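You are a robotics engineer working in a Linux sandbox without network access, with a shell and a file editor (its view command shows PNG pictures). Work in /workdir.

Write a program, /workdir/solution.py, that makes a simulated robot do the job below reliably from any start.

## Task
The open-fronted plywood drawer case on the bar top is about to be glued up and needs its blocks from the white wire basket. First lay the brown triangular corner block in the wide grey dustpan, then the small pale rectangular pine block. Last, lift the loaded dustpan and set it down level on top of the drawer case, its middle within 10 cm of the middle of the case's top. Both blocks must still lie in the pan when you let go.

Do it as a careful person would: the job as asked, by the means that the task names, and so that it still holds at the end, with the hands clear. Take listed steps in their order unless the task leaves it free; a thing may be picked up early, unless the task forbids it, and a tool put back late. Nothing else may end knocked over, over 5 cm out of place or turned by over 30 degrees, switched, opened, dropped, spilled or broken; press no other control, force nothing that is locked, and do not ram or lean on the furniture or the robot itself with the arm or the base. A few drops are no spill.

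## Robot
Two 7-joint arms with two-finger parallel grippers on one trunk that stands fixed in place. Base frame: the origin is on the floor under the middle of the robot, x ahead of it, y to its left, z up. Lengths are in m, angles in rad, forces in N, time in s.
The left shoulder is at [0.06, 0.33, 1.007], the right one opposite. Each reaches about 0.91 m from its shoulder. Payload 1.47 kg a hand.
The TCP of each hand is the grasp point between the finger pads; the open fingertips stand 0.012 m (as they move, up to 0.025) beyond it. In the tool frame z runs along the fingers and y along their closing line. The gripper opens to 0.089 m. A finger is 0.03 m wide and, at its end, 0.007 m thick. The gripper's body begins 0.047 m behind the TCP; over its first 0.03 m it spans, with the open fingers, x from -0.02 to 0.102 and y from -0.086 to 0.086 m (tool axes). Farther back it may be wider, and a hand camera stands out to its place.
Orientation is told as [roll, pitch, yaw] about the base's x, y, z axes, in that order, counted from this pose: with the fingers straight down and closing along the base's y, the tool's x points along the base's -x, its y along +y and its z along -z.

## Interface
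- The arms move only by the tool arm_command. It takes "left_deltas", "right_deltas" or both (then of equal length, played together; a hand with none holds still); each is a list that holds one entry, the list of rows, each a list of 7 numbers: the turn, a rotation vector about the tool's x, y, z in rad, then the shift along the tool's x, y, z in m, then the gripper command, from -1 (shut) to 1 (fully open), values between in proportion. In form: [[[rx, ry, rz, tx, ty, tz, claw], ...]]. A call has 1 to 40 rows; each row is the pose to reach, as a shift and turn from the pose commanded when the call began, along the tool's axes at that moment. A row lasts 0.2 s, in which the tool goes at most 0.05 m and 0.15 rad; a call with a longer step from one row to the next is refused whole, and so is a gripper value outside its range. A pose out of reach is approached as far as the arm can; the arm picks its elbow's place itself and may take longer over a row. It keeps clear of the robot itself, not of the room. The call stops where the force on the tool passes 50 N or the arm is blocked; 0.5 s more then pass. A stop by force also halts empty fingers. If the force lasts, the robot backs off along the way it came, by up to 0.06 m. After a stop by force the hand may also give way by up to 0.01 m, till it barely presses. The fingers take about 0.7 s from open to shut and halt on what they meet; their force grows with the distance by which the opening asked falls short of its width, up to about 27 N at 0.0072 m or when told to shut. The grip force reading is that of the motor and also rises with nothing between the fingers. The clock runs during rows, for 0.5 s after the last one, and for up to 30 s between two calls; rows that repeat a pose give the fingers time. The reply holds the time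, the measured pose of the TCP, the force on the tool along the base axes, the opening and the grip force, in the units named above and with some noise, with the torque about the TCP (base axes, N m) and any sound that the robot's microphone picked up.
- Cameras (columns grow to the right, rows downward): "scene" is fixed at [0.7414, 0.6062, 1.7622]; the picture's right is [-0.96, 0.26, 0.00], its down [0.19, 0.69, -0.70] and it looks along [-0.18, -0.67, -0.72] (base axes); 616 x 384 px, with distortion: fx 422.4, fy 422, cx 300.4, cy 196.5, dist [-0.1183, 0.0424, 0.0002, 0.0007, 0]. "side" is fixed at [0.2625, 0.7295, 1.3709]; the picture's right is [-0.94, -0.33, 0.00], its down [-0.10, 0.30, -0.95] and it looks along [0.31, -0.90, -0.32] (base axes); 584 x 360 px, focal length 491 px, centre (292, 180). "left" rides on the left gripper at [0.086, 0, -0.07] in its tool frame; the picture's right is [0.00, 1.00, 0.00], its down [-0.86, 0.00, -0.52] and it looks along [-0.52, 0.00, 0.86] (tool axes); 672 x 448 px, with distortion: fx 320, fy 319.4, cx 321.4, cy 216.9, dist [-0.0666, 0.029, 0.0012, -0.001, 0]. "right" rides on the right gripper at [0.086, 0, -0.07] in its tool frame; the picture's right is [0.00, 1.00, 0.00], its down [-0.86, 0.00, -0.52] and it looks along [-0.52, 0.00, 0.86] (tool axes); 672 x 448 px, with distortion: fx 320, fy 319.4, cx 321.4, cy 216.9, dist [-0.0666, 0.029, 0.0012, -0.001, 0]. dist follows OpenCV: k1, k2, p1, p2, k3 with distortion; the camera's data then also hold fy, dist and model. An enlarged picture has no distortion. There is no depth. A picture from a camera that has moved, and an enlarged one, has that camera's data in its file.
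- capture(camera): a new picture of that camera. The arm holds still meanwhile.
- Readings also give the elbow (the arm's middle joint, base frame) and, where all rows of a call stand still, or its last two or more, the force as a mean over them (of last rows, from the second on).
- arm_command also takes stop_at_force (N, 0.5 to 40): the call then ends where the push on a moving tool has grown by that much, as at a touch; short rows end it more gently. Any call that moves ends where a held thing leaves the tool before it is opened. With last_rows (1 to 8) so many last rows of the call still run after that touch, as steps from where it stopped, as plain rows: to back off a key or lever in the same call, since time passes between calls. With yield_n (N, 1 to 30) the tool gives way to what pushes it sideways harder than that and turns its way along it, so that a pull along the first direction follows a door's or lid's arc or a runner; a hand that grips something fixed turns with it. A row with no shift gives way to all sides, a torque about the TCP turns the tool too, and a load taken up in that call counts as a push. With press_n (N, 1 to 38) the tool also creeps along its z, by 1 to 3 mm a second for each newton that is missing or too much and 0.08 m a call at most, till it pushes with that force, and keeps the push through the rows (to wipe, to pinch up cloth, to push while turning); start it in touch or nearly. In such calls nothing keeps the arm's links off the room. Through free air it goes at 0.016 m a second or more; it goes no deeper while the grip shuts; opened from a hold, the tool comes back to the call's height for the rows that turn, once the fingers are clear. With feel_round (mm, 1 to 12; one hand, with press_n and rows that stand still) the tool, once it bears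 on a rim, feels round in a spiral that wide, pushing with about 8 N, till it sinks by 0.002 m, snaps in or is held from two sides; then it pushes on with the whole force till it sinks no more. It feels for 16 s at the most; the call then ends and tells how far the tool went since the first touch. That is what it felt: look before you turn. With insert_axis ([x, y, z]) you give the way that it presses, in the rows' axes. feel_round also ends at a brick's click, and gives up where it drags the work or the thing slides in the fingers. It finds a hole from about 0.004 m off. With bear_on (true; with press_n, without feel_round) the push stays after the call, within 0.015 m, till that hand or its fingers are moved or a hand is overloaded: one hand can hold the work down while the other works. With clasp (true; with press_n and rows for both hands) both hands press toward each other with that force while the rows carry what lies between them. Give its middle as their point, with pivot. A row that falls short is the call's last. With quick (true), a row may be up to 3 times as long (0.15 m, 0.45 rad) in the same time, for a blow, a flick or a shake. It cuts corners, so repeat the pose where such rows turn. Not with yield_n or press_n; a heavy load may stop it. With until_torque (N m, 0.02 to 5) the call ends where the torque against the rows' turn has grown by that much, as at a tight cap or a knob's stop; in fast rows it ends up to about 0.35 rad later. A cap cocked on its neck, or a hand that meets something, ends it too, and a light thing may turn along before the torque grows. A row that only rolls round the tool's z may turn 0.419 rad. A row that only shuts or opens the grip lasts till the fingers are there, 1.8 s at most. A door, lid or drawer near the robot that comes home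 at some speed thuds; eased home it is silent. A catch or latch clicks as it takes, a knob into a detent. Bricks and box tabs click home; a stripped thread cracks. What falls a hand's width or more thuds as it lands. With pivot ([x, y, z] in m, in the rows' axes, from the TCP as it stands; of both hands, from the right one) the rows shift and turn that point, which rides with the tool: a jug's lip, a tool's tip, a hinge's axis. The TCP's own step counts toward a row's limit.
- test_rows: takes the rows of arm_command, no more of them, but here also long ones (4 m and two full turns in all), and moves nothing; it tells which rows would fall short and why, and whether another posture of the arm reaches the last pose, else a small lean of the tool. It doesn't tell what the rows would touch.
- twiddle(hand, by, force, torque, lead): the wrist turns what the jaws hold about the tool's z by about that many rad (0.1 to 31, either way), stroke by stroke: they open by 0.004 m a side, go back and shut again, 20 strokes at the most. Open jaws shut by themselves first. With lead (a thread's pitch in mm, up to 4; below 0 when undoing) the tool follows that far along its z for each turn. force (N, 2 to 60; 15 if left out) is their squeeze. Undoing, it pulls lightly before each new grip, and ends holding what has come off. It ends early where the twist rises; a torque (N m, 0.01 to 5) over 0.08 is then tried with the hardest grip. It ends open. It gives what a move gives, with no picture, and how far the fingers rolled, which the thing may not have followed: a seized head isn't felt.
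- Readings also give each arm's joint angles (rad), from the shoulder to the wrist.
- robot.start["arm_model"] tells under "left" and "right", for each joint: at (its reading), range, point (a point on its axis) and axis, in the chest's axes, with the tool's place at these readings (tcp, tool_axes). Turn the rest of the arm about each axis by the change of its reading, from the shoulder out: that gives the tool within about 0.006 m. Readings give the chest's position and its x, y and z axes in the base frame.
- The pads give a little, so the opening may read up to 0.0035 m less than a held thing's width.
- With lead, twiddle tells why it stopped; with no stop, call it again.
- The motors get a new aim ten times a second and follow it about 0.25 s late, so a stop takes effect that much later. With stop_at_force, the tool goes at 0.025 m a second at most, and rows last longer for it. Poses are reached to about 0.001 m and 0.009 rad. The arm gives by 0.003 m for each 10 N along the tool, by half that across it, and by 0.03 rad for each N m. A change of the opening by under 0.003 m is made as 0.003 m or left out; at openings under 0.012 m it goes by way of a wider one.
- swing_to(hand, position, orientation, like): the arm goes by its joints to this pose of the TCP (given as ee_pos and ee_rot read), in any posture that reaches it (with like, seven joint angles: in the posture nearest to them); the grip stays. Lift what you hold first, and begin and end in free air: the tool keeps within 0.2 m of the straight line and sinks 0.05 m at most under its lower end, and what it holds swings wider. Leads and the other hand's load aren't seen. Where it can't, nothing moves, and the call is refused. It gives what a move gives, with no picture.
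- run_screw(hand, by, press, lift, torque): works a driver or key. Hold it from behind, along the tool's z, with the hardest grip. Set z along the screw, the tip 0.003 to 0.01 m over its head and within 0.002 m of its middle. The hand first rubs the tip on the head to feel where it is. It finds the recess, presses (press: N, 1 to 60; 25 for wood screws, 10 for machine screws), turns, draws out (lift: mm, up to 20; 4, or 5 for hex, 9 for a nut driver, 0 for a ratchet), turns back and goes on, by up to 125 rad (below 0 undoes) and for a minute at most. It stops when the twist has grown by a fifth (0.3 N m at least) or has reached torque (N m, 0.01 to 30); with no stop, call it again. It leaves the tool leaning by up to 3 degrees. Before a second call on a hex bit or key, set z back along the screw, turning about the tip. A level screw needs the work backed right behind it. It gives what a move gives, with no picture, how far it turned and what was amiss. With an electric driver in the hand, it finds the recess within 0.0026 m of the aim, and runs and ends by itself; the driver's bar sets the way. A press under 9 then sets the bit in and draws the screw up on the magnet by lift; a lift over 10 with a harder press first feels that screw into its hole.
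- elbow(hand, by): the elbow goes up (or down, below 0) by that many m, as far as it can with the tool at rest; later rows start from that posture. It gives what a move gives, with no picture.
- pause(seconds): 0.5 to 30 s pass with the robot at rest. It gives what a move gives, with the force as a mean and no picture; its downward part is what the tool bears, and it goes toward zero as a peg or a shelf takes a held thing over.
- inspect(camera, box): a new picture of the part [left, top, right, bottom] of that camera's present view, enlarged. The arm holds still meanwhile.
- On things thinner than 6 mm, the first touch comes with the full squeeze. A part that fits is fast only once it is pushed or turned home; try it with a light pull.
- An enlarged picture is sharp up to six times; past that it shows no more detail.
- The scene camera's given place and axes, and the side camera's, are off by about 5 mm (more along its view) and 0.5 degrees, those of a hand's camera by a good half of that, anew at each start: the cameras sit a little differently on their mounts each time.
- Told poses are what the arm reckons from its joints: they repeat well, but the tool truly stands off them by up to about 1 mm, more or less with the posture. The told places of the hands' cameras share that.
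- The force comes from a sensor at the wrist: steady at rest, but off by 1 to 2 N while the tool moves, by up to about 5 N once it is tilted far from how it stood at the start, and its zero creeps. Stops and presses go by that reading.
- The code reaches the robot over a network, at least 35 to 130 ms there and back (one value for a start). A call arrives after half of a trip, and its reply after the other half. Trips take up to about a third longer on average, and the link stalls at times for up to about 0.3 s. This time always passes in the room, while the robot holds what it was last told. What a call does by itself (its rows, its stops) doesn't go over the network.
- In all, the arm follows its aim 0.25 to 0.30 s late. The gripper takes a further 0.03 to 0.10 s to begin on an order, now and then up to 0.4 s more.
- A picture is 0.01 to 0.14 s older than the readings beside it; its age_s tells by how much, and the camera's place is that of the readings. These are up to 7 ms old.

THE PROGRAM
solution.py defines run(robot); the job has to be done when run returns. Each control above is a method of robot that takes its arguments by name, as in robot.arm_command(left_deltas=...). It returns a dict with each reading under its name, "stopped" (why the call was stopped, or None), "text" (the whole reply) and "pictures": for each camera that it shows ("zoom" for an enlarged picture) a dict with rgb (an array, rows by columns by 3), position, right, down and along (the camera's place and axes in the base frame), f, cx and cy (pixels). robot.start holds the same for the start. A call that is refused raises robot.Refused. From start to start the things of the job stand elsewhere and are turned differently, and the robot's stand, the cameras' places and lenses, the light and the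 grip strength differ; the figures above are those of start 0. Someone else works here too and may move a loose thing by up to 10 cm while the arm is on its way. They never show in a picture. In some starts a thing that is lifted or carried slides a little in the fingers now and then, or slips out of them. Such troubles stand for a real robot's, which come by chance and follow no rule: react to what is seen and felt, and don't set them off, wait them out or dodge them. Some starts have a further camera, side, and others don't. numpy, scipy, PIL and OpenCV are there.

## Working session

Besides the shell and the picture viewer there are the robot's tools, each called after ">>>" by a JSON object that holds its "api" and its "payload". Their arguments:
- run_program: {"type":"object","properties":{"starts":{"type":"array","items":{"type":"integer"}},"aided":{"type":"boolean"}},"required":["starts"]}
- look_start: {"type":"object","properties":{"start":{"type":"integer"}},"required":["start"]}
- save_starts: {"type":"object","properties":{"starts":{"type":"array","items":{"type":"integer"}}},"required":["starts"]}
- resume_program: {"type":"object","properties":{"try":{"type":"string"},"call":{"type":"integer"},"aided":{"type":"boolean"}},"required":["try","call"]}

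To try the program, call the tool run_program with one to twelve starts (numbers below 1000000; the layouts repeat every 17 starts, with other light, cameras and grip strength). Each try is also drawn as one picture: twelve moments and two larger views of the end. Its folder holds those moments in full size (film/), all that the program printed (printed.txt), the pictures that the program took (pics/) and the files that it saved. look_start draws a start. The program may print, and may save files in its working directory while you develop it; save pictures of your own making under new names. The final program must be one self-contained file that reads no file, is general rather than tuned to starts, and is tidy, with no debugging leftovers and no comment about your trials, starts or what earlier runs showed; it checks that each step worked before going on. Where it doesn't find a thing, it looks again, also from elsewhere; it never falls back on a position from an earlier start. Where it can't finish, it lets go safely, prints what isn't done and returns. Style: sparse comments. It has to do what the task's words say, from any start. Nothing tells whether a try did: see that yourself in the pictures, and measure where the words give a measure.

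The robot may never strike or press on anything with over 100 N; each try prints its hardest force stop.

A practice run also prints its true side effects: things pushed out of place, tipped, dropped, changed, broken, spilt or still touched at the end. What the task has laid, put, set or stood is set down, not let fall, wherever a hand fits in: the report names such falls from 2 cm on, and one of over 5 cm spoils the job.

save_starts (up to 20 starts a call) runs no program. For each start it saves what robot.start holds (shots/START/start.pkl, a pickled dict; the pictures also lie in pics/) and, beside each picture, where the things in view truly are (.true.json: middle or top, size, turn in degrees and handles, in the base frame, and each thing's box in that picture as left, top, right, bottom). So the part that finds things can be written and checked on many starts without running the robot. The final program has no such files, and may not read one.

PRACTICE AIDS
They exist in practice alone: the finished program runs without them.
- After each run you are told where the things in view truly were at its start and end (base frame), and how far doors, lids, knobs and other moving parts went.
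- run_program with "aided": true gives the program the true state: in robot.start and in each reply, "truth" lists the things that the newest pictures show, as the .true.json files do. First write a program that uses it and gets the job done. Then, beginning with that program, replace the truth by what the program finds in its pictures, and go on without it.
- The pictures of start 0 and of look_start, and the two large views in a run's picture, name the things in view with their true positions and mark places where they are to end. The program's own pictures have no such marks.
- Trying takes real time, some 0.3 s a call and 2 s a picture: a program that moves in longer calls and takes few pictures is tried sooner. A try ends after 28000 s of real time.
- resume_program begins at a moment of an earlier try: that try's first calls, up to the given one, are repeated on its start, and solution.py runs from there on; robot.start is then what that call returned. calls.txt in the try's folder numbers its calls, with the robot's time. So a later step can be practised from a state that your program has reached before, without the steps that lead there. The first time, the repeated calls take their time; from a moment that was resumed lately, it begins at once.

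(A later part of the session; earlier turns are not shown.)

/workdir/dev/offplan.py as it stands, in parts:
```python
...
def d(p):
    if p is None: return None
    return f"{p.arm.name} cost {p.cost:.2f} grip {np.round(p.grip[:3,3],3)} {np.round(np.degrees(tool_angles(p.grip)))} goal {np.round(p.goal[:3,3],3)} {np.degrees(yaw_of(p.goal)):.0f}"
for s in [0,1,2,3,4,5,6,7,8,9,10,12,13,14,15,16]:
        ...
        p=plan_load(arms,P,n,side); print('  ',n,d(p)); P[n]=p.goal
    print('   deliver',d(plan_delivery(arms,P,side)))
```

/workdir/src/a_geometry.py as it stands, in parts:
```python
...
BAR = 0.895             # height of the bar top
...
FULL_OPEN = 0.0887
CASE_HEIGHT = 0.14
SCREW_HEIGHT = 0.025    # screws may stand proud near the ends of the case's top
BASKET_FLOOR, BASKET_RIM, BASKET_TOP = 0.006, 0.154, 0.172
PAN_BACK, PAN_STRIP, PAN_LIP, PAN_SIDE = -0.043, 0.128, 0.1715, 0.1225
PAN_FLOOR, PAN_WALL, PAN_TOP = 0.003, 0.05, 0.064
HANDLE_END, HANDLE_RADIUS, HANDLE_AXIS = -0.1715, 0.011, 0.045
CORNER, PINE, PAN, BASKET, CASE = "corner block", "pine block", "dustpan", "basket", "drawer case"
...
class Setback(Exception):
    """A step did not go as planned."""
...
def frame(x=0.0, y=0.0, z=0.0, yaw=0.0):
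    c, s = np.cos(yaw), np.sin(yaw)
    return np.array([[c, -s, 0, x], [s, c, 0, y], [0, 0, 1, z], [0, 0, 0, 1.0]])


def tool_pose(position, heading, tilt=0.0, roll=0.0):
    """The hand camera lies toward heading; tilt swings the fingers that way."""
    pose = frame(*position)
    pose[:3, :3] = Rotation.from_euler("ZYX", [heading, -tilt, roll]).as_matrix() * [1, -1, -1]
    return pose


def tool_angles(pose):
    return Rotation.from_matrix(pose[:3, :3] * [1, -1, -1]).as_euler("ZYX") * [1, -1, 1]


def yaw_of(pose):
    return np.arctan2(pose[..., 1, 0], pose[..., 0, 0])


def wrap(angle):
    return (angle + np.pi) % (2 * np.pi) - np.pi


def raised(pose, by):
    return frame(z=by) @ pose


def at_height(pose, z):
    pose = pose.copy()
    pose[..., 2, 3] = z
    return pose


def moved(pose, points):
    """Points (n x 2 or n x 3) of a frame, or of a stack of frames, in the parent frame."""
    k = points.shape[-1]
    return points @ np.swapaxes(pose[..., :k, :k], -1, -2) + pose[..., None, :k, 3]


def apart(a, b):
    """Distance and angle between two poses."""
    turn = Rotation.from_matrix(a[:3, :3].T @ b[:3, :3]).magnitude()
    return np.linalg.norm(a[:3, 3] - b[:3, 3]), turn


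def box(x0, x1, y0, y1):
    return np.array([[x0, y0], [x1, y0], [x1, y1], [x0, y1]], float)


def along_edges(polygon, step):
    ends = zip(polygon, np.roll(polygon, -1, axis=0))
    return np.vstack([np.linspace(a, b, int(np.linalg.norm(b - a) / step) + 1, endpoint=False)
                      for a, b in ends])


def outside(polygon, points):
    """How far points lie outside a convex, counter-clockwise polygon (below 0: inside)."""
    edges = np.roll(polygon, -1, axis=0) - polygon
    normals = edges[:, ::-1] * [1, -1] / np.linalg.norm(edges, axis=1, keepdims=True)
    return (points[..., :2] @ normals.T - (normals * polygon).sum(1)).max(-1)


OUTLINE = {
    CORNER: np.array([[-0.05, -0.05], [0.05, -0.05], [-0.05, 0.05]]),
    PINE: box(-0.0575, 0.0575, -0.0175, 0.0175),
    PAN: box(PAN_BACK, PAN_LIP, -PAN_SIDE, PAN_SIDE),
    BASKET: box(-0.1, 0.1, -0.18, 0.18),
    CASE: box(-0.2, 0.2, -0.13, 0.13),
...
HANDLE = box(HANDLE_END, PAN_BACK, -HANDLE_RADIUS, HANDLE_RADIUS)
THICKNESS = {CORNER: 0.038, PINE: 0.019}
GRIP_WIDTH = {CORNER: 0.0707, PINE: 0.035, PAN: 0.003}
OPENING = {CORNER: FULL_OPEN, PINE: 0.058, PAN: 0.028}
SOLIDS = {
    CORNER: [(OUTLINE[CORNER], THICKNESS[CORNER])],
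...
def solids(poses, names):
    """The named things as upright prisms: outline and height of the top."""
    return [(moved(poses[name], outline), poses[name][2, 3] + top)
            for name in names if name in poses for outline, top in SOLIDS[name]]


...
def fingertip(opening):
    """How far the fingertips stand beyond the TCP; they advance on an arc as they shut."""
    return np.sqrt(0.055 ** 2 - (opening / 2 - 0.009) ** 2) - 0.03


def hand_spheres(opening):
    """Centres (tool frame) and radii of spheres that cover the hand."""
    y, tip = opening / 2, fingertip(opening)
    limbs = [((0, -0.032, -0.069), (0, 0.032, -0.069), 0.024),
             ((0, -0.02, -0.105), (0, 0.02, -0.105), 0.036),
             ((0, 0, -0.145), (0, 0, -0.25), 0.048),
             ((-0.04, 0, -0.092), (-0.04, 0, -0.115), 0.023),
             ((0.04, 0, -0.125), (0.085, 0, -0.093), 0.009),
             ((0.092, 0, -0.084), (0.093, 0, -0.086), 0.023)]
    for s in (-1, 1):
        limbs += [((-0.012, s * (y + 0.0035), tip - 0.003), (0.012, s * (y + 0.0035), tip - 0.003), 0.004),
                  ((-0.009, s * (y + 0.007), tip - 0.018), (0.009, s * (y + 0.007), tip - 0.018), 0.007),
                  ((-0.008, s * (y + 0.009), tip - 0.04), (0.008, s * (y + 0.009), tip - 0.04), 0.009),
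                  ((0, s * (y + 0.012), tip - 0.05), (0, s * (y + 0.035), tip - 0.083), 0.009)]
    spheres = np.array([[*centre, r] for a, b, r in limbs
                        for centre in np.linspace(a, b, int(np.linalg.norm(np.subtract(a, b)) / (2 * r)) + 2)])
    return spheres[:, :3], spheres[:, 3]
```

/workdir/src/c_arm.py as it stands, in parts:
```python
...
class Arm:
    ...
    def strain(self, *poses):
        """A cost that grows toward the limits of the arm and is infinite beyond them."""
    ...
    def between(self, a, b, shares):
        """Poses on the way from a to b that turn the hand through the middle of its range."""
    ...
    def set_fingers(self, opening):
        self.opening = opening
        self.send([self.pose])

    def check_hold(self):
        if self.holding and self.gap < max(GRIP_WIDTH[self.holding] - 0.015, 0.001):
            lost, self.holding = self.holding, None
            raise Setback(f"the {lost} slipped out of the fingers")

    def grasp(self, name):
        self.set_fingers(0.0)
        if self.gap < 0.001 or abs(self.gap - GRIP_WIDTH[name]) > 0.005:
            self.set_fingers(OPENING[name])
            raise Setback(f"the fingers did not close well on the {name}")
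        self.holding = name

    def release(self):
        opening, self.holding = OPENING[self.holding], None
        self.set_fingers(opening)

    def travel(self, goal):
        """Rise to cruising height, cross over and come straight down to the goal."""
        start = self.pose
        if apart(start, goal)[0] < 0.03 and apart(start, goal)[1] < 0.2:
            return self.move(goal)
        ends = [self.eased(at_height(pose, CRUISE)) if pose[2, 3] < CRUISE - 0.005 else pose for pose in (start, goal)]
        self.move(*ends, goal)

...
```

```bash
cd /workdir; python3 - <<'E'
s=open('src/a_geometry.py').read()
s=s.replace('''GRIP_WIDTH = {CORNER: 0.0707, PINE: 0.035, PAN: 0.003}
OPENING = {CORNER: FULL_OPEN, PINE: 0.058, PAN: 0.028}
''','''GRIP_WIDTH = {CORNER: 0.0707, PINE: 0.035}
OPENING = {CORNER: FULL_OPEN, PINE: 0.058}
''')
s=s.replace('''             ((-0.04, 0, -0.092), (-0.04, 0, -0.115), 0.023),
             ((0.04, 0, -0.125), (0.085, 0, -0.093), 0.009),
             ((0.092, 0, -0.084), (0.093, 0, -0.086), 0.023)]
    for s in (-1, 1):
        limbs += [(''','''             ((0.04, 0, -0.125), (0.085, 0, -0.093), 0.009)]
    for s in (-1, 1):
        limbs += [((-0.049, s * 0.012, -0.088), (-0.049, s * 0.012, -0.116), 0.008),
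                  ((0.097, s * 0.006, -0.075), (0.105, s * 0.006, -0.09), 0.008),
                  (''')
s=s.replace("((0, 0, -0.145), (0, 0, -0.25), 0.048),","((0, -0.013, -0.16), (0, 0.013, -0.16), 0.04),\n             ((0, 0, -0.2), (0, 0, -0.25), 0.048),")
open('src/a_geometry.py','w').write(s)
s=open('src/c_arm.py').read()
a=s.index('    def check_hold'); b=s.index('    def travel')
s=s[:a]+'''    def check_hold(self):
        if self.holding and self.gap < max(self.holding.width - 0.012, 0.001):
            lost, self.holding = self.holding, None
            raise Setback(f"the {lost.name} slipped out of the fingers")

    def grasp(self, grip):
        self.set_fingers(0.0)
        if self.gap < 0.001 or abs(self.gap - grip.width) > 0.005:
            self.set_fingers(grip.opening)
            raise Setback(f"the fingers did not close well on the {grip.name}")
        self.holding = grip

    def release(self):
        opening, self.holding = self.holding.opening, None
        self.set_fingers(opening)

'''+s[b:]
open('src/c_arm.py','w').write(s)
E
cat > src/d_plan.py <<'E'
# ---------------------------------------------------------------- planning

@dataclass
class Grip:
    name: str
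    pose: np.ndarray        # the tool in the frame of the thing
    width: float
    opening: float
    cost: float = 0.0
    side: int = 0           # side of the pan's handle on which the back wall is pinched


@dataclass
class Plan:
    cost: float
    arm: Arm
    grip: Grip
    goal: np.ndarray        # where the thing goes


def cheapest(plans):
    return min((p for p in plans if p and np.isfinite(p.cost)), key=lambda p: p.cost, default=None)


def best_few(costs, count):
    return np.argsort(costs)[:min(np.isfinite(costs).sum(), count)]


def tight(room, least, ample):
    return np.where(room < least, np.inf, 100 * np.maximum(ample - room, 0))


def yaw_apart(a, b):
    return abs(wrap(yaw_of(a) - yaw_of(b)))


def middle_in(poses, name, holder):
    return moved(np.linalg.inv(poses[holder]) @ poses[name], OUTLINE[name]).mean(0)


def within(poses, name, holder):
    return name in poses and holder in poses and outside(OUTLINE[holder], middle_in(poses, name, holder)) < 0


def load_of(poses):
    return [name for name in (CORNER, PINE) if within(poses, name, PAN)]


def block_grips(name):
    grips = []
    for flip, tilt in product((0, np.pi), np.radians(np.arange(-25, 26, 5))):
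        drop = fingertip(GRIP_WIDTH[name]) * np.cos(tilt) + 0.015 * abs(np.sin(tilt))
        if name == CORNER:
            # One pad lies on the long side, the other on the right-angled edge.
            options = [(tool_pose((-0.025, -0.025, drop + 0.004), flip - np.pi / 4, tilt), 2 * abs(tilt))]
        else:
            options = [(tool_pose((x, 0, drop + 0.002), flip, tilt), 3 * abs(tilt) + 15 * abs(x))
                       for x in np.arange(-0.035, 0.036, 0.005)]
        grips += [Grip(name, pose, GRIP_WIDTH[name], OPENING[name], cost) for pose, cost in options]
    return grips


def pan_grips():
    """A plain pinch lets the pan swing down, so every grip here braces it by its shape."""
    # The fingertips bear on the back wall and the palm on the handle.
    grips = [Grip(PAN, tool_pose((PAN_BACK - 0.026, 0, 0.04), 0, np.pi / 4), 2 * HANDLE_RADIUS, 0.04)]
    # The pads lie flat on the back wall, leaning in under the handle.
    for side, tilt in product((-1, 1), np.radians(np.arange(10, 41, 5))):
        z = 0.007 + fingertip(0) * np.cos(tilt) + 0.015 * np.sin(tilt)
        y = (HANDLE_RADIUS + 0.02) / np.cos(tilt) - (HANDLE_AXIS - z) * np.tan(tilt)
        pose = tool_pose((PAN_BACK + 0.0015, side * y, z), -side * np.pi / 2, tilt)
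        grips.append(Grip(PAN, pose, 0.003, 0.028, WALL_COST, side))
    return grips


WALL_COST = 1.0


def backed_off(tools):
    return tools @ frame(z=-0.06)


def hover_height(poses, name):
    return BAR + BASKET_TOP + 0.045 if within(poses, name, BASKET) else poses[name][2, 3] + 0.11


def spots_in_pan(poses, name, side):
    """Places for a block (pan frame) and their costs; the heavy block goes to the given side."""
    spots = np.array([frame(x, y, PAN_FLOOR, yaw) for x, y, yaw in product(
        np.arange(0.01, 0.111, 0.01), np.arange(-0.1, 0.101, 0.01), np.radians(np.arange(0, 360, 15)))])
    corners = moved(spots, OUTLINE[name])
    middle = corners.mean(1)
    fits = outside(box(-0.012, PAN_STRIP + 0.005, 0.016 - PAN_SIDE, PAN_SIDE - 0.016), corners).max(1) < 0
    if name == CORNER:
        fits &= (side * corners[..., 1]).min(1) > -0.02
    for other in set(load_of(poses)) - {name}:
        taken = moved(np.linalg.inv(poses[PAN]) @ poses[other], OUTLINE[other])
        fits &= outside(taken, moved(spots, along_edges(OUTLINE[name], 0.01))).min(1) > 0.012
    costs = 8 * middle[:, 0] + (10 * abs(side * middle[:, 1] - 0.055) if name == CORNER else 0)
    return spots[fits], costs[fits]


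def plan_lay(arm, poses, grip, spots):
    """The best place in the pan for a block that is held with this grip."""
    goals, costs = poses[PAN] @ spots[0], spots[1]
    tools = goals @ grip.pose
    costs = costs + arm.strain(tools, raised(tools, 0.075))
    best = best_few(costs, 400)
    if not len(best):
        return None
    others = solids(poses, set(poses) - {grip.name})
    costs = costs[best] + tight(arm.room(tools[best], grip.opening, others), 0.005, 0.014)
    return cheapest([Plan(costs.min(), arm, grip, goals[best[costs.argmin()]])])


def plan_load(arms, poses, name, side):
    """The best arm, grip and place for bringing a block into the pan."""
    grips = block_grips(name)
    tools = poses[name] @ np.array([grip.pose for grip in grips])
    others = solids(poses, set(poses) - {name})
    spots = spots_in_pan(poses, name, side)
    plans = []
    for arm in arms:
        costs = (tight(arm.room(tools, OPENING[name], others), 0.002, 0.015) * 2 + [grip.cost for grip in grips]
                 + arm.strain(tools, at_height(tools, hover_height(poses, name))))
        for i in best_few(costs, 24):
            plan = plan_lay(arm, poses, grips[i], spots)
            if plan:
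                plan.cost += costs[i]
                plans.append(plan)
    return cheapest(plans)


def pan_rim(step):
    return np.vstack([along_edges(OUTLINE[PAN], step), along_edges(HANDLE, step)])


def carry_height(poses, goal):
    """Height for the pan's underside that clears whatever lies on its way."""
    start = poses[PAN]
    places = np.linspace(start[:3, 3], goal[:3, 3], 12)
    yaws = np.linspace(0, wrap(yaw_of(goal) - yaw_of(start)), 12) + yaw_of(start)
    swept = moved(np.array([frame(*place, yaw) for place, yaw in zip(places, yaws)]), pan_rim(0.02))
    height = max(start[2, 3], goal[2, 3]) + 0.03
    for name, top, margin in ((CASE, CASE_HEIGHT + SCREW_HEIGHT, 0.015), (BASKET, BASKET_TOP, 0.03)):
        if name in poses and outside(moved(poses[name], OUTLINE[name]), swept).min() < margin:
            height = max(height, BAR + top + 0.025)
    return height


def plan_set_down(arm, poses, grip, goals, costs):
    """The best of the goals for the pan when it is held with this grip."""
    tool, ends = poses[PAN] @ grip.pose, goals @ grip.pose
    costs = (costs + tight(arm.room(ends, grip.opening, solids(poses, [BASKET, CASE])), 0.004, 0.004)
             + arm.strain(ends, raised(ends, 0.05), backed_off(ends)) + 0.3 * yaw_apart(ends, tool))
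    for i in best_few(costs, 5):
        height = carry_height(poses, goals[i]) + grip.pose[2, 3]
        way = arm.between(at_height(tool, height), at_height(ends[i], height), np.linspace(0, 1, 7))
        if np.isfinite(arm.strain(*way)):
            return Plan(costs[i], arm, grip, goals[i])
    return None


def plan_carry(arms, poses, goals, goal_costs):
    """The best arm, grip and goal for carrying the pan."""
    load = load_of(poses)
    heavy_side = np.sign(middle_in(poses, CORNER, PAN)[1]) if CORNER in load else 0
    plans = []
    for arm, grip in product(arms, pan_grips()):
        tool = poses[PAN] @ grip.pose
        tools = np.array([tool, backed_off(tool)])
        room = min(arm.room(tools, grip.opening, solids(poses, [BASKET, CASE])).min() - 0.008,
                   arm.room(tool, grip.opening, solids(poses, load)) + 0.01)
        cost = grip.cost + tight(room, 0.002, 0.015) + arm.strain(*tools)
        if np.isfinite(cost) and grip.side * heavy_side >= 0:
            plans.append(plan_set_down(arm, poses, grip, goals, goal_costs + cost))
    return cheapest(plans)


def spots_on_case(case):
    """Places for the pan on the case, near the middle and clear of the screws, and their costs."""
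    spots, costs = [], []
    for yaw, x, y in product(np.radians(np.arange(0, 360, 10)), (-0.03, -0.015, 0, 0.015, 0.03), np.arange(-0.04, 0.041, 0.01)):
        spot = frame(x, y, CASE_HEIGHT, yaw) @ frame(x=-0.04)
        body = moved(spot, OUTLINE[PAN])
        if max(np.linalg.norm(spot[:2, 3]), np.linalg.norm(body.mean(0))) < 0.062 and abs(body[:, 0]).max() < 0.16:
            spots.append(case @ spot)
            costs.append(30 * np.hypot(x, y) + abs(np.sin(2 * yaw)))
    return np.array(spots), np.array(costs)


def plan_rest(arms, poses, blocks):
    """Cost of loading these blocks and delivering the pan from where it is; side for the heavy block."""
    best = (np.inf, 0)
    goals = spots_on_case(poses[CASE])
    for side in (-1, 1) if CORNER in blocks else (0,):
        cost, future = 0.0, dict(poses)
        for name in blocks:
            plan = plan_load(arms, future, name, side)
            if not plan:
                break
            cost, future[name] = cost + plan.cost, plan.goal
        else:
            delivery = plan_carry(arms, future, *goals)
            best = min(best, (cost + delivery.cost, side)) if delivery else best
    return best


def with_pan_at(poses, goal):
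    shift = goal @ np.linalg.inv(poses[PAN])
    riders = [PAN] + load_of(poses)
    return {name: shift @ pose if name in riders else pose for name, pose in poses.items()}


def plan_shift(arms, poses, blocks, clutter):
    """Move the pan to a bare spot on the bar from which the rest of the job is in reach."""
    pan = poses[PAN]
    spots = np.array([frame(pan[0, 3] + x, pan[1, 3] + y, BAR, yaw_of(pan) + turn) for x, y, turn in product(
        np.arange(-0.16, 0.161, 0.02), np.arange(-0.4, 0.401, 0.02), np.radians(np.arange(-120, 121, 15)))])
    body = moved(spots, OUTLINE[PAN]).mean(1)
    targets = [poses[name][:2, 3] for name in blocks] or [poses[CASE][:2, 3]]
    shoulder = min((arm.shoulder[:2] for arm in arms), key=lambda s: max(np.linalg.norm(t - s) for t in targets))
    costs = (np.linalg.norm(spots[:, :2, 3] - pan[:2, 3], axis=1) + 0.1 * yaw_apart(spots, pan)
             + 4 * np.maximum(np.linalg.norm(body - shoulder, axis=1) - 0.62, 0))
    rim = moved(spots, pan_rim(0.03))
    for name in set(poses) - {PAN, *load_of(poses)}:
        costs[outside(moved(poses[name], OUTLINE[name]), rim).min(1) < (0.05 if name == BASKET else 0.03)] = np.inf
    tried = []
    for i in best_few(costs, len(costs)):
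        if any(apart(spots[i], t)[0] < 0.05 and apart(spots[i], t)[1] < 0.3 for t in tried):
            continue
        if (outside(moved(spots[i], OUTLINE[PAN]), clutter) < 0.01).any():
            continue
        plan = plan_carry(arms, poses, spots[i][None], 0.0)
        if plan and np.isfinite(plan_rest(arms, with_pan_at(poses, spots[i]), blocks)[0]):
            return plan
        tried.append(spots[i])
        if len(tried) >= 25:
            break
    return None


E
python3 - <<'E'
s=open('/workdir/dev/offplan.py').read()
s=s.replace("p.grip[:3,3]","p.grip.pose[:3,3]").replace("tool_angles(p.grip)","tool_angles(p.grip.pose)").replace("plan_delivery(arms,P,side)","plan_carry(arms,P,*spots_on_case(P[CASE]))")
open('/workdir/dev/offplan.py','w').write(s)
E
python3 dev/offplan.py
```

```text
== 0 inf 0 0.12
  shift [ 0.523 -0.42 ] 74 right cost 2.03 grip [-0.041  0.029  0.033] [-90.  10.  -0.] goal [ 0.463 -0.2    0.895] -1 1.79
   corner block left cost 2.21 grip [-0.025 -0.025  0.027] [-45.  25.  -0.] goal [ 0.532 -0.231  0.898] -1
   pine block left cost 2.49 grip [0.    0.    0.029] [ 0. 15.  0.] goal [ 0.534 -0.141  0.898] -31
   deliver left cost 2.19 grip [-0.069  0.     0.04 ] [ 0. 45.  0.] goal [ 0.818 -0.075  1.035] -17
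== 1 6.06 -1 0.78
   corner block right cost 0.75 grip [-0.025 -0.025  0.025] [135. -10.   0.] goal [ 0.357 -0.517  0.898] 175
   pine block right cost 2.07 grip [-0.03   0.     0.026] [ 0. -0.  0.] goal [ 0.487 -0.505  0.898] -50
   deliver right cost 3.23 grip [-0.041 -0.029  0.035] [90. 20.  0.] goal [ 0.79  -0.413  1.035] -83
== 2 3.46 1 0.79
   corner block left cost 0.76 grip [-0.025 -0.025  0.024] [135.  -5.  -0.] goal [ 0.43  -0.085  0.898] 109
   pine block left cost 1.83 grip [-0.025  0.     0.026] [ 0. -0.  0.] goal [ 0.549 -0.077  0.898] -71
   deliver right cost 0.86 grip [-0.069  0.     0.04 ] [ 0. 45.  0.] goal [ 0.821 -0.098  1.035] -14
== 3 4.13 -1 0.79
   corner block left cost 0.75 grip [-0.025 -0.025  0.025] [135. -10.   0.] goal [0.404 0.016 0.898] -175
   pine block left cost 2.02 grip [-0.03   0.     0.026] [ 0. -0.  0.] goal [0.53  0.051 0.898] -40
   deliver left cost 1.37 grip [-0.041 -0.032  0.035] [90. 40. -0.] goal [0.827 0.135 1.035] -88
== 4 2.98 -1 0.83
   corner block left cost 0.86 grip [-0.025 -0.025  0.025] [135. -10.   0.] goal [ 0.474 -0.003  0.898] -107
   pine block left cost 1.95 grip [-0.03   0.     0.026] [ 0. -0.  0.] goal [0.477 0.107 0.898] -47
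   deliver left cost 0.17 grip [-0.069  0.     0.04 ] [ 0. 45.  0.] goal [0.785 0.168 1.035] 4
== 5 inf 0 0.6
  shift [ 0.507 -0.092] -83 right cost 1.53 grip [-0.041 -0.029  0.033] [90. 10.  0.] goal [ 0.447 -0.072  0.895] -8 2.03
   corner block left cost 0.77 grip [-0.025 -0.025  0.024] [135.  -5.  -0.] goal [ 0.487 -0.148  0.898] -113
   pine block left cost 1.62 grip [-0.03   0.     0.026] [ 0. -0.  0.] goal [ 0.502 -0.039  0.898] -53
   deliver right cost 0.19 grip [-0.069  0.     0.04 ] [ 0. 45.  0.] goal [ 0.821 -0.076  1.035] -2
== 6 3.84 1 1.25
   corner block left cost 1.09 grip [-0.025 -0.025  0.024] [135.  -5.  -0.] goal [ 0.402 -0.155  0.898] 175
   pine block left cost 1.90 grip [-0.02   0.     0.028] [0. 5. 0.] goal [ 0.53  -0.132  0.898] -50
   deliver right cost 0.86 grip [-0.069  0.     0.04 ] [ 0. 45.  0.] goal [ 0.835 -0.193  1.035] -6
== 7 5.15 -1 1.21
   corner block left cost 2.19 grip [-0.025 -0.025  0.026] [-45.  20.   0.] goal [ 0.54  -0.2    0.898] -13
   pine block left cost 2.22 grip [-0.02   0.     0.028] [0. 5. 0.] goal [ 0.436 -0.207  0.898] -73
   deliver right cost 0.74 grip [-0.069  0.     0.04 ] [ 0. 45.  0.] goal [ 0.804 -0.167  1.035] -21
== 8 8.19 1 0.46
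   corner block left cost 2.25 grip [-0.025 -0.025  0.026] [-45.  20.   0.] goal [ 0.52  -0.218  0.898] -30
   pine block left cost 5.13 grip [0.02 0.   0.03] [ 0. 25.  0.] goal [ 0.57  -0.208  0.898] -60
   deliver right cost 0.82 grip [-0.069  0.     0.04 ] [ 0. 45.  0.] goal [ 0.813 -0.065  1.035] -3
== 9 7.76 1 0.62
   corner block left cost 2.81 grip [-0.025 -0.025  0.027] [-45.  25.  -0.] goal [ 0.482 -0.238  0.898] 21
   pine block left cost 1.92 grip [-0.01   0.     0.029] [ 0. 10.  0.] goal [ 0.506 -0.175  0.898] -54
   deliver right cost 3.03 grip [-0.041  0.032  0.035] [-90.  40.   0.] goal [ 0.876 -0.22   1.035] 92
== 10 inf 0 0.2
  shift [ 0.57  -0.378] 90 right cost 1.16 grip [-0.069  0.     0.04 ] [ 0. 45.  0.] goal [ 0.51  -0.198  0.895] -30 5.65
   corner block left cost 2.59 grip [-0.025 -0.025  0.027] [-45.  25.  -0.] goal [ 0.543 -0.24   0.898] -15
   pine block left cost 3.46 grip [0.    0.    0.029] [ 0. 15.  0.] goal [ 0.578 -0.18   0.898] -30
   deliver right cost 0.26 grip [-0.069  0.     0.04 ] [ 0. 45.  0.] goal [ 0.864 -0.245  1.035] -12
== 12 2.97 -1 1.36
   corner block left cost 0.88 grip [-0.025 -0.025  0.025] [135. -10.   0.] goal [ 0.492 -0.075  0.898] -98
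   pine block left cost 1.92 grip [-0.03   0.     0.026] [ 0. -0.  0.] goal [0.479 0.034 0.898] -38
   deliver left cost 0.17 grip [-0.069  0.     0.04 ] [ 0. 45.  0.] goal [0.795 0.24  1.035] 4
== 13 6.27 -1 0.9
   corner block left cost 2.51 grip [-0.025 -0.025  0.027] [-45.  25.  -0.] goal [ 0.543 -0.232  0.898] -11
   pine block left cost 2.61 grip [0.    0.    0.029] [ 0. 15.  0.] goal [ 0.435 -0.259  0.898] -56
   deliver right cost 1.14 grip [-0.069  0.     0.04 ] [ 0. 45.  0.] goal [ 0.858 -0.205  1.035] -18
== 14 inf 0 0.23
  shift [ 0.533 -0.248] -65 right cost 0.57 grip [-0.069  0.     0.04 ] [ 0. 45.  0.] goal [ 0.473 -0.108  0.895] -5 1.27
   corner block left cost 1.69 grip [-0.025 -0.025  0.025] [135. -10.   0.] goal [ 0.525 -0.092  0.898] -110
   pine block left cost 2.16 grip [0.    0.    0.029] [ 0. 15.  0.] goal [ 0.528 -0.163  0.898] -20
   deliver right cost 0.16 grip [-0.069  0.     0.04 ] [ 0. 45.  0.] goal [ 0.848 -0.226  1.035] 5
== 15 5.21 -1 0.98
   corner block right cost 0.82 grip [-0.025 -0.025  0.025] [135. -10.   0.] goal [ 0.47  -0.533  0.898] -98
   pine block right cost 1.99 grip [-0.03   0.     0.026] [ 0. -0.  0.] goal [ 0.457 -0.424  0.898] -38
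   deliver right cost 2.40 grip [-0.041 -0.032  0.035] [90. 40. -0.] goal [ 0.804 -0.3    1.035] -98
== 16 8.76 1 0.66
   corner block left cost 2.29 grip [-0.025 -0.025  0.026] [-45.  20.   0.] goal [ 0.485 -0.245  0.898] -10
   pine block left cost 2.92 grip [0.    0.    0.029] [ 0. 15.  0.] goal [ 0.382 -0.258  0.898] -70
   deliver right cost 3.54 grip [-0.041  0.031  0.035] [-90.  35.  -0.] goal [ 0.823 -0.203  1.035] 93
```

```bash
cd /workdir; ls -la . src dev runs; wc -l src/*; cat src/a_geometry.py
```

```text
.:
total 40
drwxr-xr-x  8 agent agent 4096 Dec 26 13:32 .
drwxr-xr-x 22 root  root  4096 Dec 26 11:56 ..
drwxr-xr-x  2 agent agent 4096 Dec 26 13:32 dev
drwxr-xr-x  2 agent agent 4096 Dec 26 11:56 pics
drwxr-xr-x  8 agent agent 4096 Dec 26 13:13 runs
drwxr-xr-x 18 agent agent 4096 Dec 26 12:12 shots
-rw-r--r--  1 agent agent 4559 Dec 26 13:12 solution.py
drwxr-xr-x  2 agent agent 4096 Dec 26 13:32 src
drwxr-xr-x  3 agent agent 4096 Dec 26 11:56 start0

dev:
total 5328
drwxr-xr-x 2 agent agent    4096 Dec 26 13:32 .
drwxr-xr-x 8 agent agent    4096 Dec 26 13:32 ..
-rw-r--r-- 1 agent agent    2750 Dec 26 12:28 base.py
-rw-r--r-- 1 agent agent    1755 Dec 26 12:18 cam.py
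-rw-r--r-- 1 agent agent     951 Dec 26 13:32 dbg.py
-rw-r--r-- 1 agent agent    1280 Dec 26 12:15 e1.py
-rw-r--r-- 1 agent agent    2048 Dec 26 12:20 e2.py
-rw-r--r-- 1 agent agent     992 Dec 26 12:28 e3.py
-rw-r--r-- 1 agent agent    1789 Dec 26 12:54 e4.py
-rw-r--r-- 1 agent agent    1809 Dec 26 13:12 e5.py
-rw-r--r-- 1 agent agent 1737901 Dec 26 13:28 m1.png
-rw-r--r-- 1 agent agent 3649437 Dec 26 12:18 m2.png
-rw-r--r-- 1 agent agent     265 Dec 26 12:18 mm.py
-rw-r--r-- 1 agent agent     880 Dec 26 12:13 mont.py
-rw-r--r-- 1 agent agent    1699 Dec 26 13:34 offplan.py
-rw-r--r-- 1 agent agent     719 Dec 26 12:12 summ.py
-rw-r--r-- 1 agent agent    1134 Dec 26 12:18 t1.py
-rw-r--r-- 1 agent agent     684 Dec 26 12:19 t2.py

runs:
total 32
drwxr-xr-x 8 agent agent 4096 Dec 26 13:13 .
drwxr-xr-x 8 agent agent 4096 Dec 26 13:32 ..
drwxr-xr-x 4 agent agent 4096 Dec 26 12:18 002_start0
drwxr-xr-x 4 agent agent 4096 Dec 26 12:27 003_start4
drwxr-xr-x 4 agent agent 4096 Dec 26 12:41 004_start4
drwxr-xr-x 4 agent agent 4096 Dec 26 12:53 005_start4
drwxr-xr-x 4 agent agent 4096 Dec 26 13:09 006_start4
drwxr-xr-x 4 agent agent 4096 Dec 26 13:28 007_start4

src:
total 36
drwxr-xr-x 2 agent agent  4096 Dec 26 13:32 .
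drwxr-xr-x 8 agent agent  4096 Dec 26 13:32 ..
-rw-r--r-- 1 agent agent  5911 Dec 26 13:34 a_geometry.py
-rw-r--r-- 1 agent agent  6807 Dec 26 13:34 c_arm.py
-rw-r--r-- 1 agent agent 10468 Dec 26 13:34 d_plan.py
  151 src/a_geometry.py
  150 src/c_arm.py
  242 src/d_plan.py
  543 total
"""Lay the corner block, then the pine block, in the dustpan and set the pan on the drawer case."""
from dataclasses import dataclass
from itertools import product

import cv2
import numpy as np
from scipy.spatial.transform import Rotation

BAR = 0.895             # height of the bar top
CRUISE = 1.15           # TCP height that clears everything on the bar
FULL_OPEN = 0.0887
CASE_HEIGHT = 0.14
SCREW_HEIGHT = 0.025    # screws may stand proud near the ends of the case's top
BASKET_FLOOR, BASKET_RIM, BASKET_TOP = 0.006, 0.154, 0.172
PAN_BACK, PAN_STRIP, PAN_LIP, PAN_SIDE = -0.043, 0.128, 0.1715, 0.1225
PAN_FLOOR, PAN_WALL, PAN_TOP = 0.003, 0.05, 0.064
HANDLE_END, HANDLE_RADIUS, HANDLE_AXIS = -0.1715, 0.011, 0.045
CORNER, PINE, PAN, BASKET, CASE = "corner block", "pine block", "dustpan", "basket", "drawer case"
HANDS = ("left", "right")


class Setback(Exception):
    """A step did not go as planned."""


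# ---------------------------------------------------------------- geometry

def frame(x=0.0, y=0.0, z=0.0, yaw=0.0):
    c, s = np.cos(yaw), np.sin(yaw)
    return np.array([[c, -s, 0, x], [s, c, 0, y], [0, 0, 1, z], [0, 0, 0, 1.0]])


def tool_pose(position, heading, tilt=0.0, roll=0.0):
    """The hand camera lies toward heading; tilt swings the fingers that way."""
    pose = frame(*position)
    pose[:3, :3] = Rotation.from_euler("ZYX", [heading, -tilt, roll]).as_matrix() * [1, -1, -1]
    return pose


def tool_angles(pose):
    return Rotation.from_matrix(pose[:3, :3] * [1, -1, -1]).as_euler("ZYX") * [1, -1, 1]


def yaw_of(pose):
    return np.arctan2(pose[..., 1, 0], pose[..., 0, 0])


def wrap(angle):
    return (angle + np.pi) % (2 * np.pi) - np.pi


def raised(pose, by):
    return frame(z=by) @ pose


def at_height(pose, z):
    pose = pose.copy()
    pose[..., 2, 3] = z
    return pose


def moved(pose, points):
    """Points (n x 2 or n x 3) of a frame, or of a stack of frames, in the parent frame."""
    k = points.shape[-1]
    return points @ np.swapaxes(pose[..., :k, :k], -1, -2) + pose[..., None, :k, 3]


def apart(a, b):
    """Distance and angle between two poses."""
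    turn = Rotation.from_matrix(a[:3, :3].T @ b[:3, :3]).magnitude()
    return np.linalg.norm(a[:3, 3] - b[:3, 3]), turn


def box(x0, x1, y0, y1):
    return np.array([[x0, y0], [x1, y0], [x1, y1], [x0, y1]], float)


def along_edges(polygon, step):
    ends = zip(polygon, np.roll(polygon, -1, axis=0))
    return np.vstack([np.linspace(a, b, int(np.linalg.norm(b - a) / step) + 1, endpoint=False)
                      for a, b in ends])


def outside(polygon, points):
    """How far points lie outside a convex, counter-clockwise polygon (below 0: inside)."""
    edges = np.roll(polygon, -1, axis=0) - polygon
    normals = edges[:, ::-1] * [1, -1] / np.linalg.norm(edges, axis=1, keepdims=True)
    return (points[..., :2] @ normals.T - (normals * polygon).sum(1)).max(-1)


OUTLINE = {
    CORNER: np.array([[-0.05, -0.05], [0.05, -0.05], [-0.05, 0.05]]),
    PINE: box(-0.0575, 0.0575, -0.0175, 0.0175),
    PAN: box(PAN_BACK, PAN_LIP, -PAN_SIDE, PAN_SIDE),
    BASKET: box(-0.1, 0.1, -0.18, 0.18),
    CASE: box(-0.2, 0.2, -0.13, 0.13),
}
HANDLE = box(HANDLE_END, PAN_BACK, -HANDLE_RADIUS, HANDLE_RADIUS)
THICKNESS = {CORNER: 0.038, PINE: 0.019}
GRIP_WIDTH = {CORNER: 0.0707, PINE: 0.035}
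OPENING = {CORNER: FULL_OPEN, PINE: 0.058}
SOLIDS = {
    CORNER: [(OUTLINE[CORNER], THICKNESS[CORNER])],
    PINE: [(OUTLINE[PINE], THICKNESS[PINE])],
    PAN: [(box(PAN_BACK, PAN_BACK + 0.012, -PAN_SIDE, PAN_SIDE), PAN_WALL), (HANDLE, PAN_TOP),
          (box(PAN_BACK, PAN_LIP, -PAN_SIDE, 0.003 - PAN_SIDE), PAN_WALL),
          (box(PAN_BACK, PAN_LIP, PAN_SIDE - 0.003, PAN_SIDE), PAN_WALL)],
    BASKET: [(box(-0.104, -0.097, -0.18, 0.18), BASKET_RIM), (box(0.097, 0.104, -0.18, 0.18), BASKET_RIM),
             (box(-0.1, 0.1, -0.197, -0.177), BASKET_TOP), (box(-0.1, 0.1, 0.177, 0.197), BASKET_TOP)],
    CASE: [(OUTLINE[CASE], CASE_HEIGHT)],
}


def solids(poses, names):
    """The named things as upright prisms: outline and height of the top."""
    return [(moved(poses[name], outline), poses[name][2, 3] + top)
            for name in names if name in poses for outline, top in SOLIDS[name]]


def clearance(points, radii, prisms):
    gap = np.full(points.shape[:-1], 1.0)
    for outline, top in prisms:
        gap = np.minimum(gap, np.maximum(outside(outline, points), points[..., 2] - top))
    return (gap - radii).min(-1)


def fingertip(opening):
    """How far the fingertips stand beyond the TCP; they advance on an arc as they shut."""
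    return np.sqrt(0.055 ** 2 - (opening / 2 - 0.009) ** 2) - 0.03


def hand_spheres(opening):
    """Centres (tool frame) and radii of spheres that cover the hand."""
    y, tip = opening / 2, fingertip(opening)
    limbs = [((0, -0.032, -0.069), (0, 0.032, -0.069), 0.024),
             ((0, -0.02, -0.105), (0, 0.02, -0.105), 0.036),
             ((0, -0.013, -0.16), (0, 0.013, -0.16), 0.04),
             ((0, 0, -0.2), (0, 0, -0.25), 0.048),
             ((0.04, 0, -0.125), (0.085, 0, -0.093), 0.009)]
    for s in (-1, 1):
        limbs += [((-0.049, s * 0.012, -0.088), (-0.049, s * 0.012, -0.116), 0.008),
                  ((0.097, s * 0.006, -0.075), (0.105, s * 0.006, -0.09), 0.008),
                  ((-0.012, s * (y + 0.0035), tip - 0.003), (0.012, s * (y + 0.0035), tip - 0.003), 0.004),
                  ((-0.009, s * (y + 0.007), tip - 0.018), (0.009, s * (y + 0.007), tip - 0.018), 0.007),
                  ((-0.008, s * (y + 0.009), tip - 0.04), (0.008, s * (y + 0.009), tip - 0.04), 0.009),
                  ((0, s * (y + 0.012), tip - 0.05), (0, s * (y + 0.035), tip - 0.083), 0.009)]
    spheres = np.array([[*centre, r] for a, b, r in limbs
                        for centre in np.linspace(a, b, int(np.linalg.norm(np.subtract(a, b)) / (2 * r)) + 2)])
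    return spheres[:, :3], spheres[:, 3]
```

```bash
cd /workdir; cat src/c_arm.py
```

```text
# ---------------------------------------------------------------- arms

class Arm:
    STRETCH = 0.632     # greatest shoulder-to-wrist distance that is planned with
    TWIST = 2.6         # greatest turn of the hand from the middle of its range

    def __init__(self, robot, name, readings):
        self.robot, self.name, self.readings = robot, name, readings
        self.shoulder = np.add(robot.start["arm_model"][name]["point"][0], robot.start["chest position"])
        self.opening = FULL_OPEN
        self.holding = None
        self.parked = False

    @property
    def pose(self):
        pose = frame(*self.readings[self.name + "_ee_pos"])
        pose[:3, :3] = Rotation.from_euler("xyz", self.readings[self.name + "_ee_rot"]).as_matrix() * [-1, 1, -1]
        return pose

    @property
    def gap(self):
        return self.readings[self.name + "_finger_gap"]

    def bearing(self, point):
        return np.arctan2(point[1] - self.shoulder[1], point[0] - self.shoulder[0])

    def wrist(self, poses):
        """Centre of the wrist and twist of the hand at these tool poses."""
        axis = poses[..., :3, 2]
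        knuckle = poses[..., :3, 3] - 0.247 * axis
        outward = knuckle - self.shoulder
        outward = outward - axis * (outward * axis).sum(-1, keepdims=True)
        outward /= np.linalg.norm(outward, axis=-1, keepdims=True)
        twist = np.arccos(np.clip((outward * poses[..., :3, 0]).sum(-1), -1, 1))
        return knuckle - 0.076 * outward, twist

    def strain(self, *poses):
        """A cost that grows toward the limits of the arm and is infinite beyond them."""
        cost = 0.0
        for pose in poses:
            wrist, twist = self.wrist(pose)
            stretch = np.linalg.norm(wrist - self.shoulder, axis=-1)
            radius = np.linalg.norm((wrist - self.shoulder)[..., :2], axis=-1)
            here = 30 * np.maximum(stretch - 0.59, 0) + np.maximum(twist - 1.6, 0) + 0.1 * twist
            possible = (stretch < self.STRETCH) & (radius > 0.17) & (twist < self.TWIST)
            cost = np.maximum(cost, np.where(possible, here, np.inf))
        return cost

    def room(self, poses, opening, prisms):
        """Least distance from the hand and wrist at these poses to the prisms."""
        centres, radii = hand_spheres(opening)
        points = np.concatenate([moved(poses, centres), self.wrist(poses)[0][..., None, :]], axis=-2)
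        return clearance(points, np.append(radii, 0.06), prisms)

    def eased(self, pose):
        """The pose with the fingers swung outward as far as it takes to reach it."""
        bearing = self.bearing(pose[:3, 3])
        axis = np.array([np.sin(bearing), -np.cos(bearing), 0])
        for swing in np.arange(0, 1.0, 0.05):
            trial = pose.copy()
            trial[:3, :3] = Rotation.from_rotvec(swing * axis).as_matrix() @ pose[:3, :3]
            if np.linalg.norm(self.wrist(trial)[0] - self.shoulder) < self.STRETCH - 0.01:
                break
        return trial

    def between(self, a, b, shares):
        """Poses on the way from a to b that turn the hand through the middle of its range."""
        ends = []
        for pose in (a, b):
            heading, tilt, roll = tool_angles(pose)
            bearing = self.bearing(pose[:3, 3])
            ends.append(np.array([*pose[:3, 3], bearing + wrap(heading - bearing), tilt, roll]))
        if abs(wrap(ends[1][3] - ends[0][3])) < 0.3:
            ends[1][3] = ends[0][3] + wrap(ends[1][3] - ends[0][3])
        return [tool_pose(v[:3], *v[3:]) for v in ends[0] + np.outer(shares, ends[1] - ends[0])]

    def path(self, waypoints, step, turn):
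        poses, last = [], self.pose
        for goal in waypoints:
            probes = self.between(last, goal, np.linspace(0, 1, 9))
            need = 8 * np.max([apart(a, b) for a, b in zip(probes, probes[1:])], axis=0) / [step, turn]
            count = int(need.max()) + 1
            poses += self.between(last, goal, np.arange(1, count + 1) / count)
            last = goal
        return poses

    def send(self, poses, **options):
        origin, rows = np.linalg.inv(self.pose), []
        claw = 2 * self.opening / FULL_OPEN - 1
        for pose in poses:
            delta = origin @ pose
            rows.append([float(v) for v in (*Rotation.from_matrix(delta[:3, :3]).as_rotvec(), *delta[:3, 3], claw)])
        reply = self.robot.arm_command(**{self.name + "_deltas": [rows]}, **options)
        self.readings.update(reply)
        return reply["stopped"]

    def move(self, *waypoints, step=0.04, turn=0.12):
        """Go through free air; raises if the arm is stopped, falls short or loses its load."""
        self.parked = False
        poses = self.path(waypoints, step, turn)
        chunk = min(40, int(2.8 / turn))
        for i in range(0, len(poses), chunk):
            stopped = self.send(poses[i:i + chunk])
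            self.check_hold()
            shift, angle = apart(self.pose, poses[i:i + chunk][-1])
            if stopped or shift > 0.012 or angle > 0.08:
                raise Setback(f"the {self.name} arm did not arrive ({stopped or 'out of reach'})")

    def feel(self, goal, force):
        """Creep toward the goal until something is touched; returns the distance left."""
        self.parked = False
        self.send(self.path([goal], 0.005, 0.05)[:40], stop_at_force=force)
        return apart(self.pose, goal)[0]

    def set_fingers(self, opening):
        self.opening = opening
        self.send([self.pose])

    def check_hold(self):
        if self.holding and self.gap < max(self.holding.width - 0.012, 0.001):
            lost, self.holding = self.holding, None
            raise Setback(f"the {lost.name} slipped out of the fingers")

    def grasp(self, grip):
        self.set_fingers(0.0)
        if self.gap < 0.001 or abs(self.gap - grip.width) > 0.005:
            self.set_fingers(grip.opening)
            raise Setback(f"the fingers did not close well on the {grip.name}")
        self.holding = grip

    def release(self):
        opening, self.holding = self.holding.opening, None
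        self.set_fingers(opening)

    def travel(self, goal):
        """Rise to cruising height, cross over and come straight down to the goal."""
        start = self.pose
        if apart(start, goal)[0] < 0.03 and apart(start, goal)[1] < 0.2:
            return self.move(goal)
        ends = [self.eased(at_height(pose, CRUISE)) if pose[2, 3] < CRUISE - 0.005 else pose for pose in (start, goal)]
        self.move(*ends, goal)

    def park(self):
        if not self.parked:
            bearing = np.copysign(0.6, self.shoulder[1])
            spot = self.shoulder + [0.38 * np.cos(bearing), 0.38 * np.sin(bearing), 0.29]
            self.travel(tool_pose(spot, bearing, 0.3))
            self.parked = True
```

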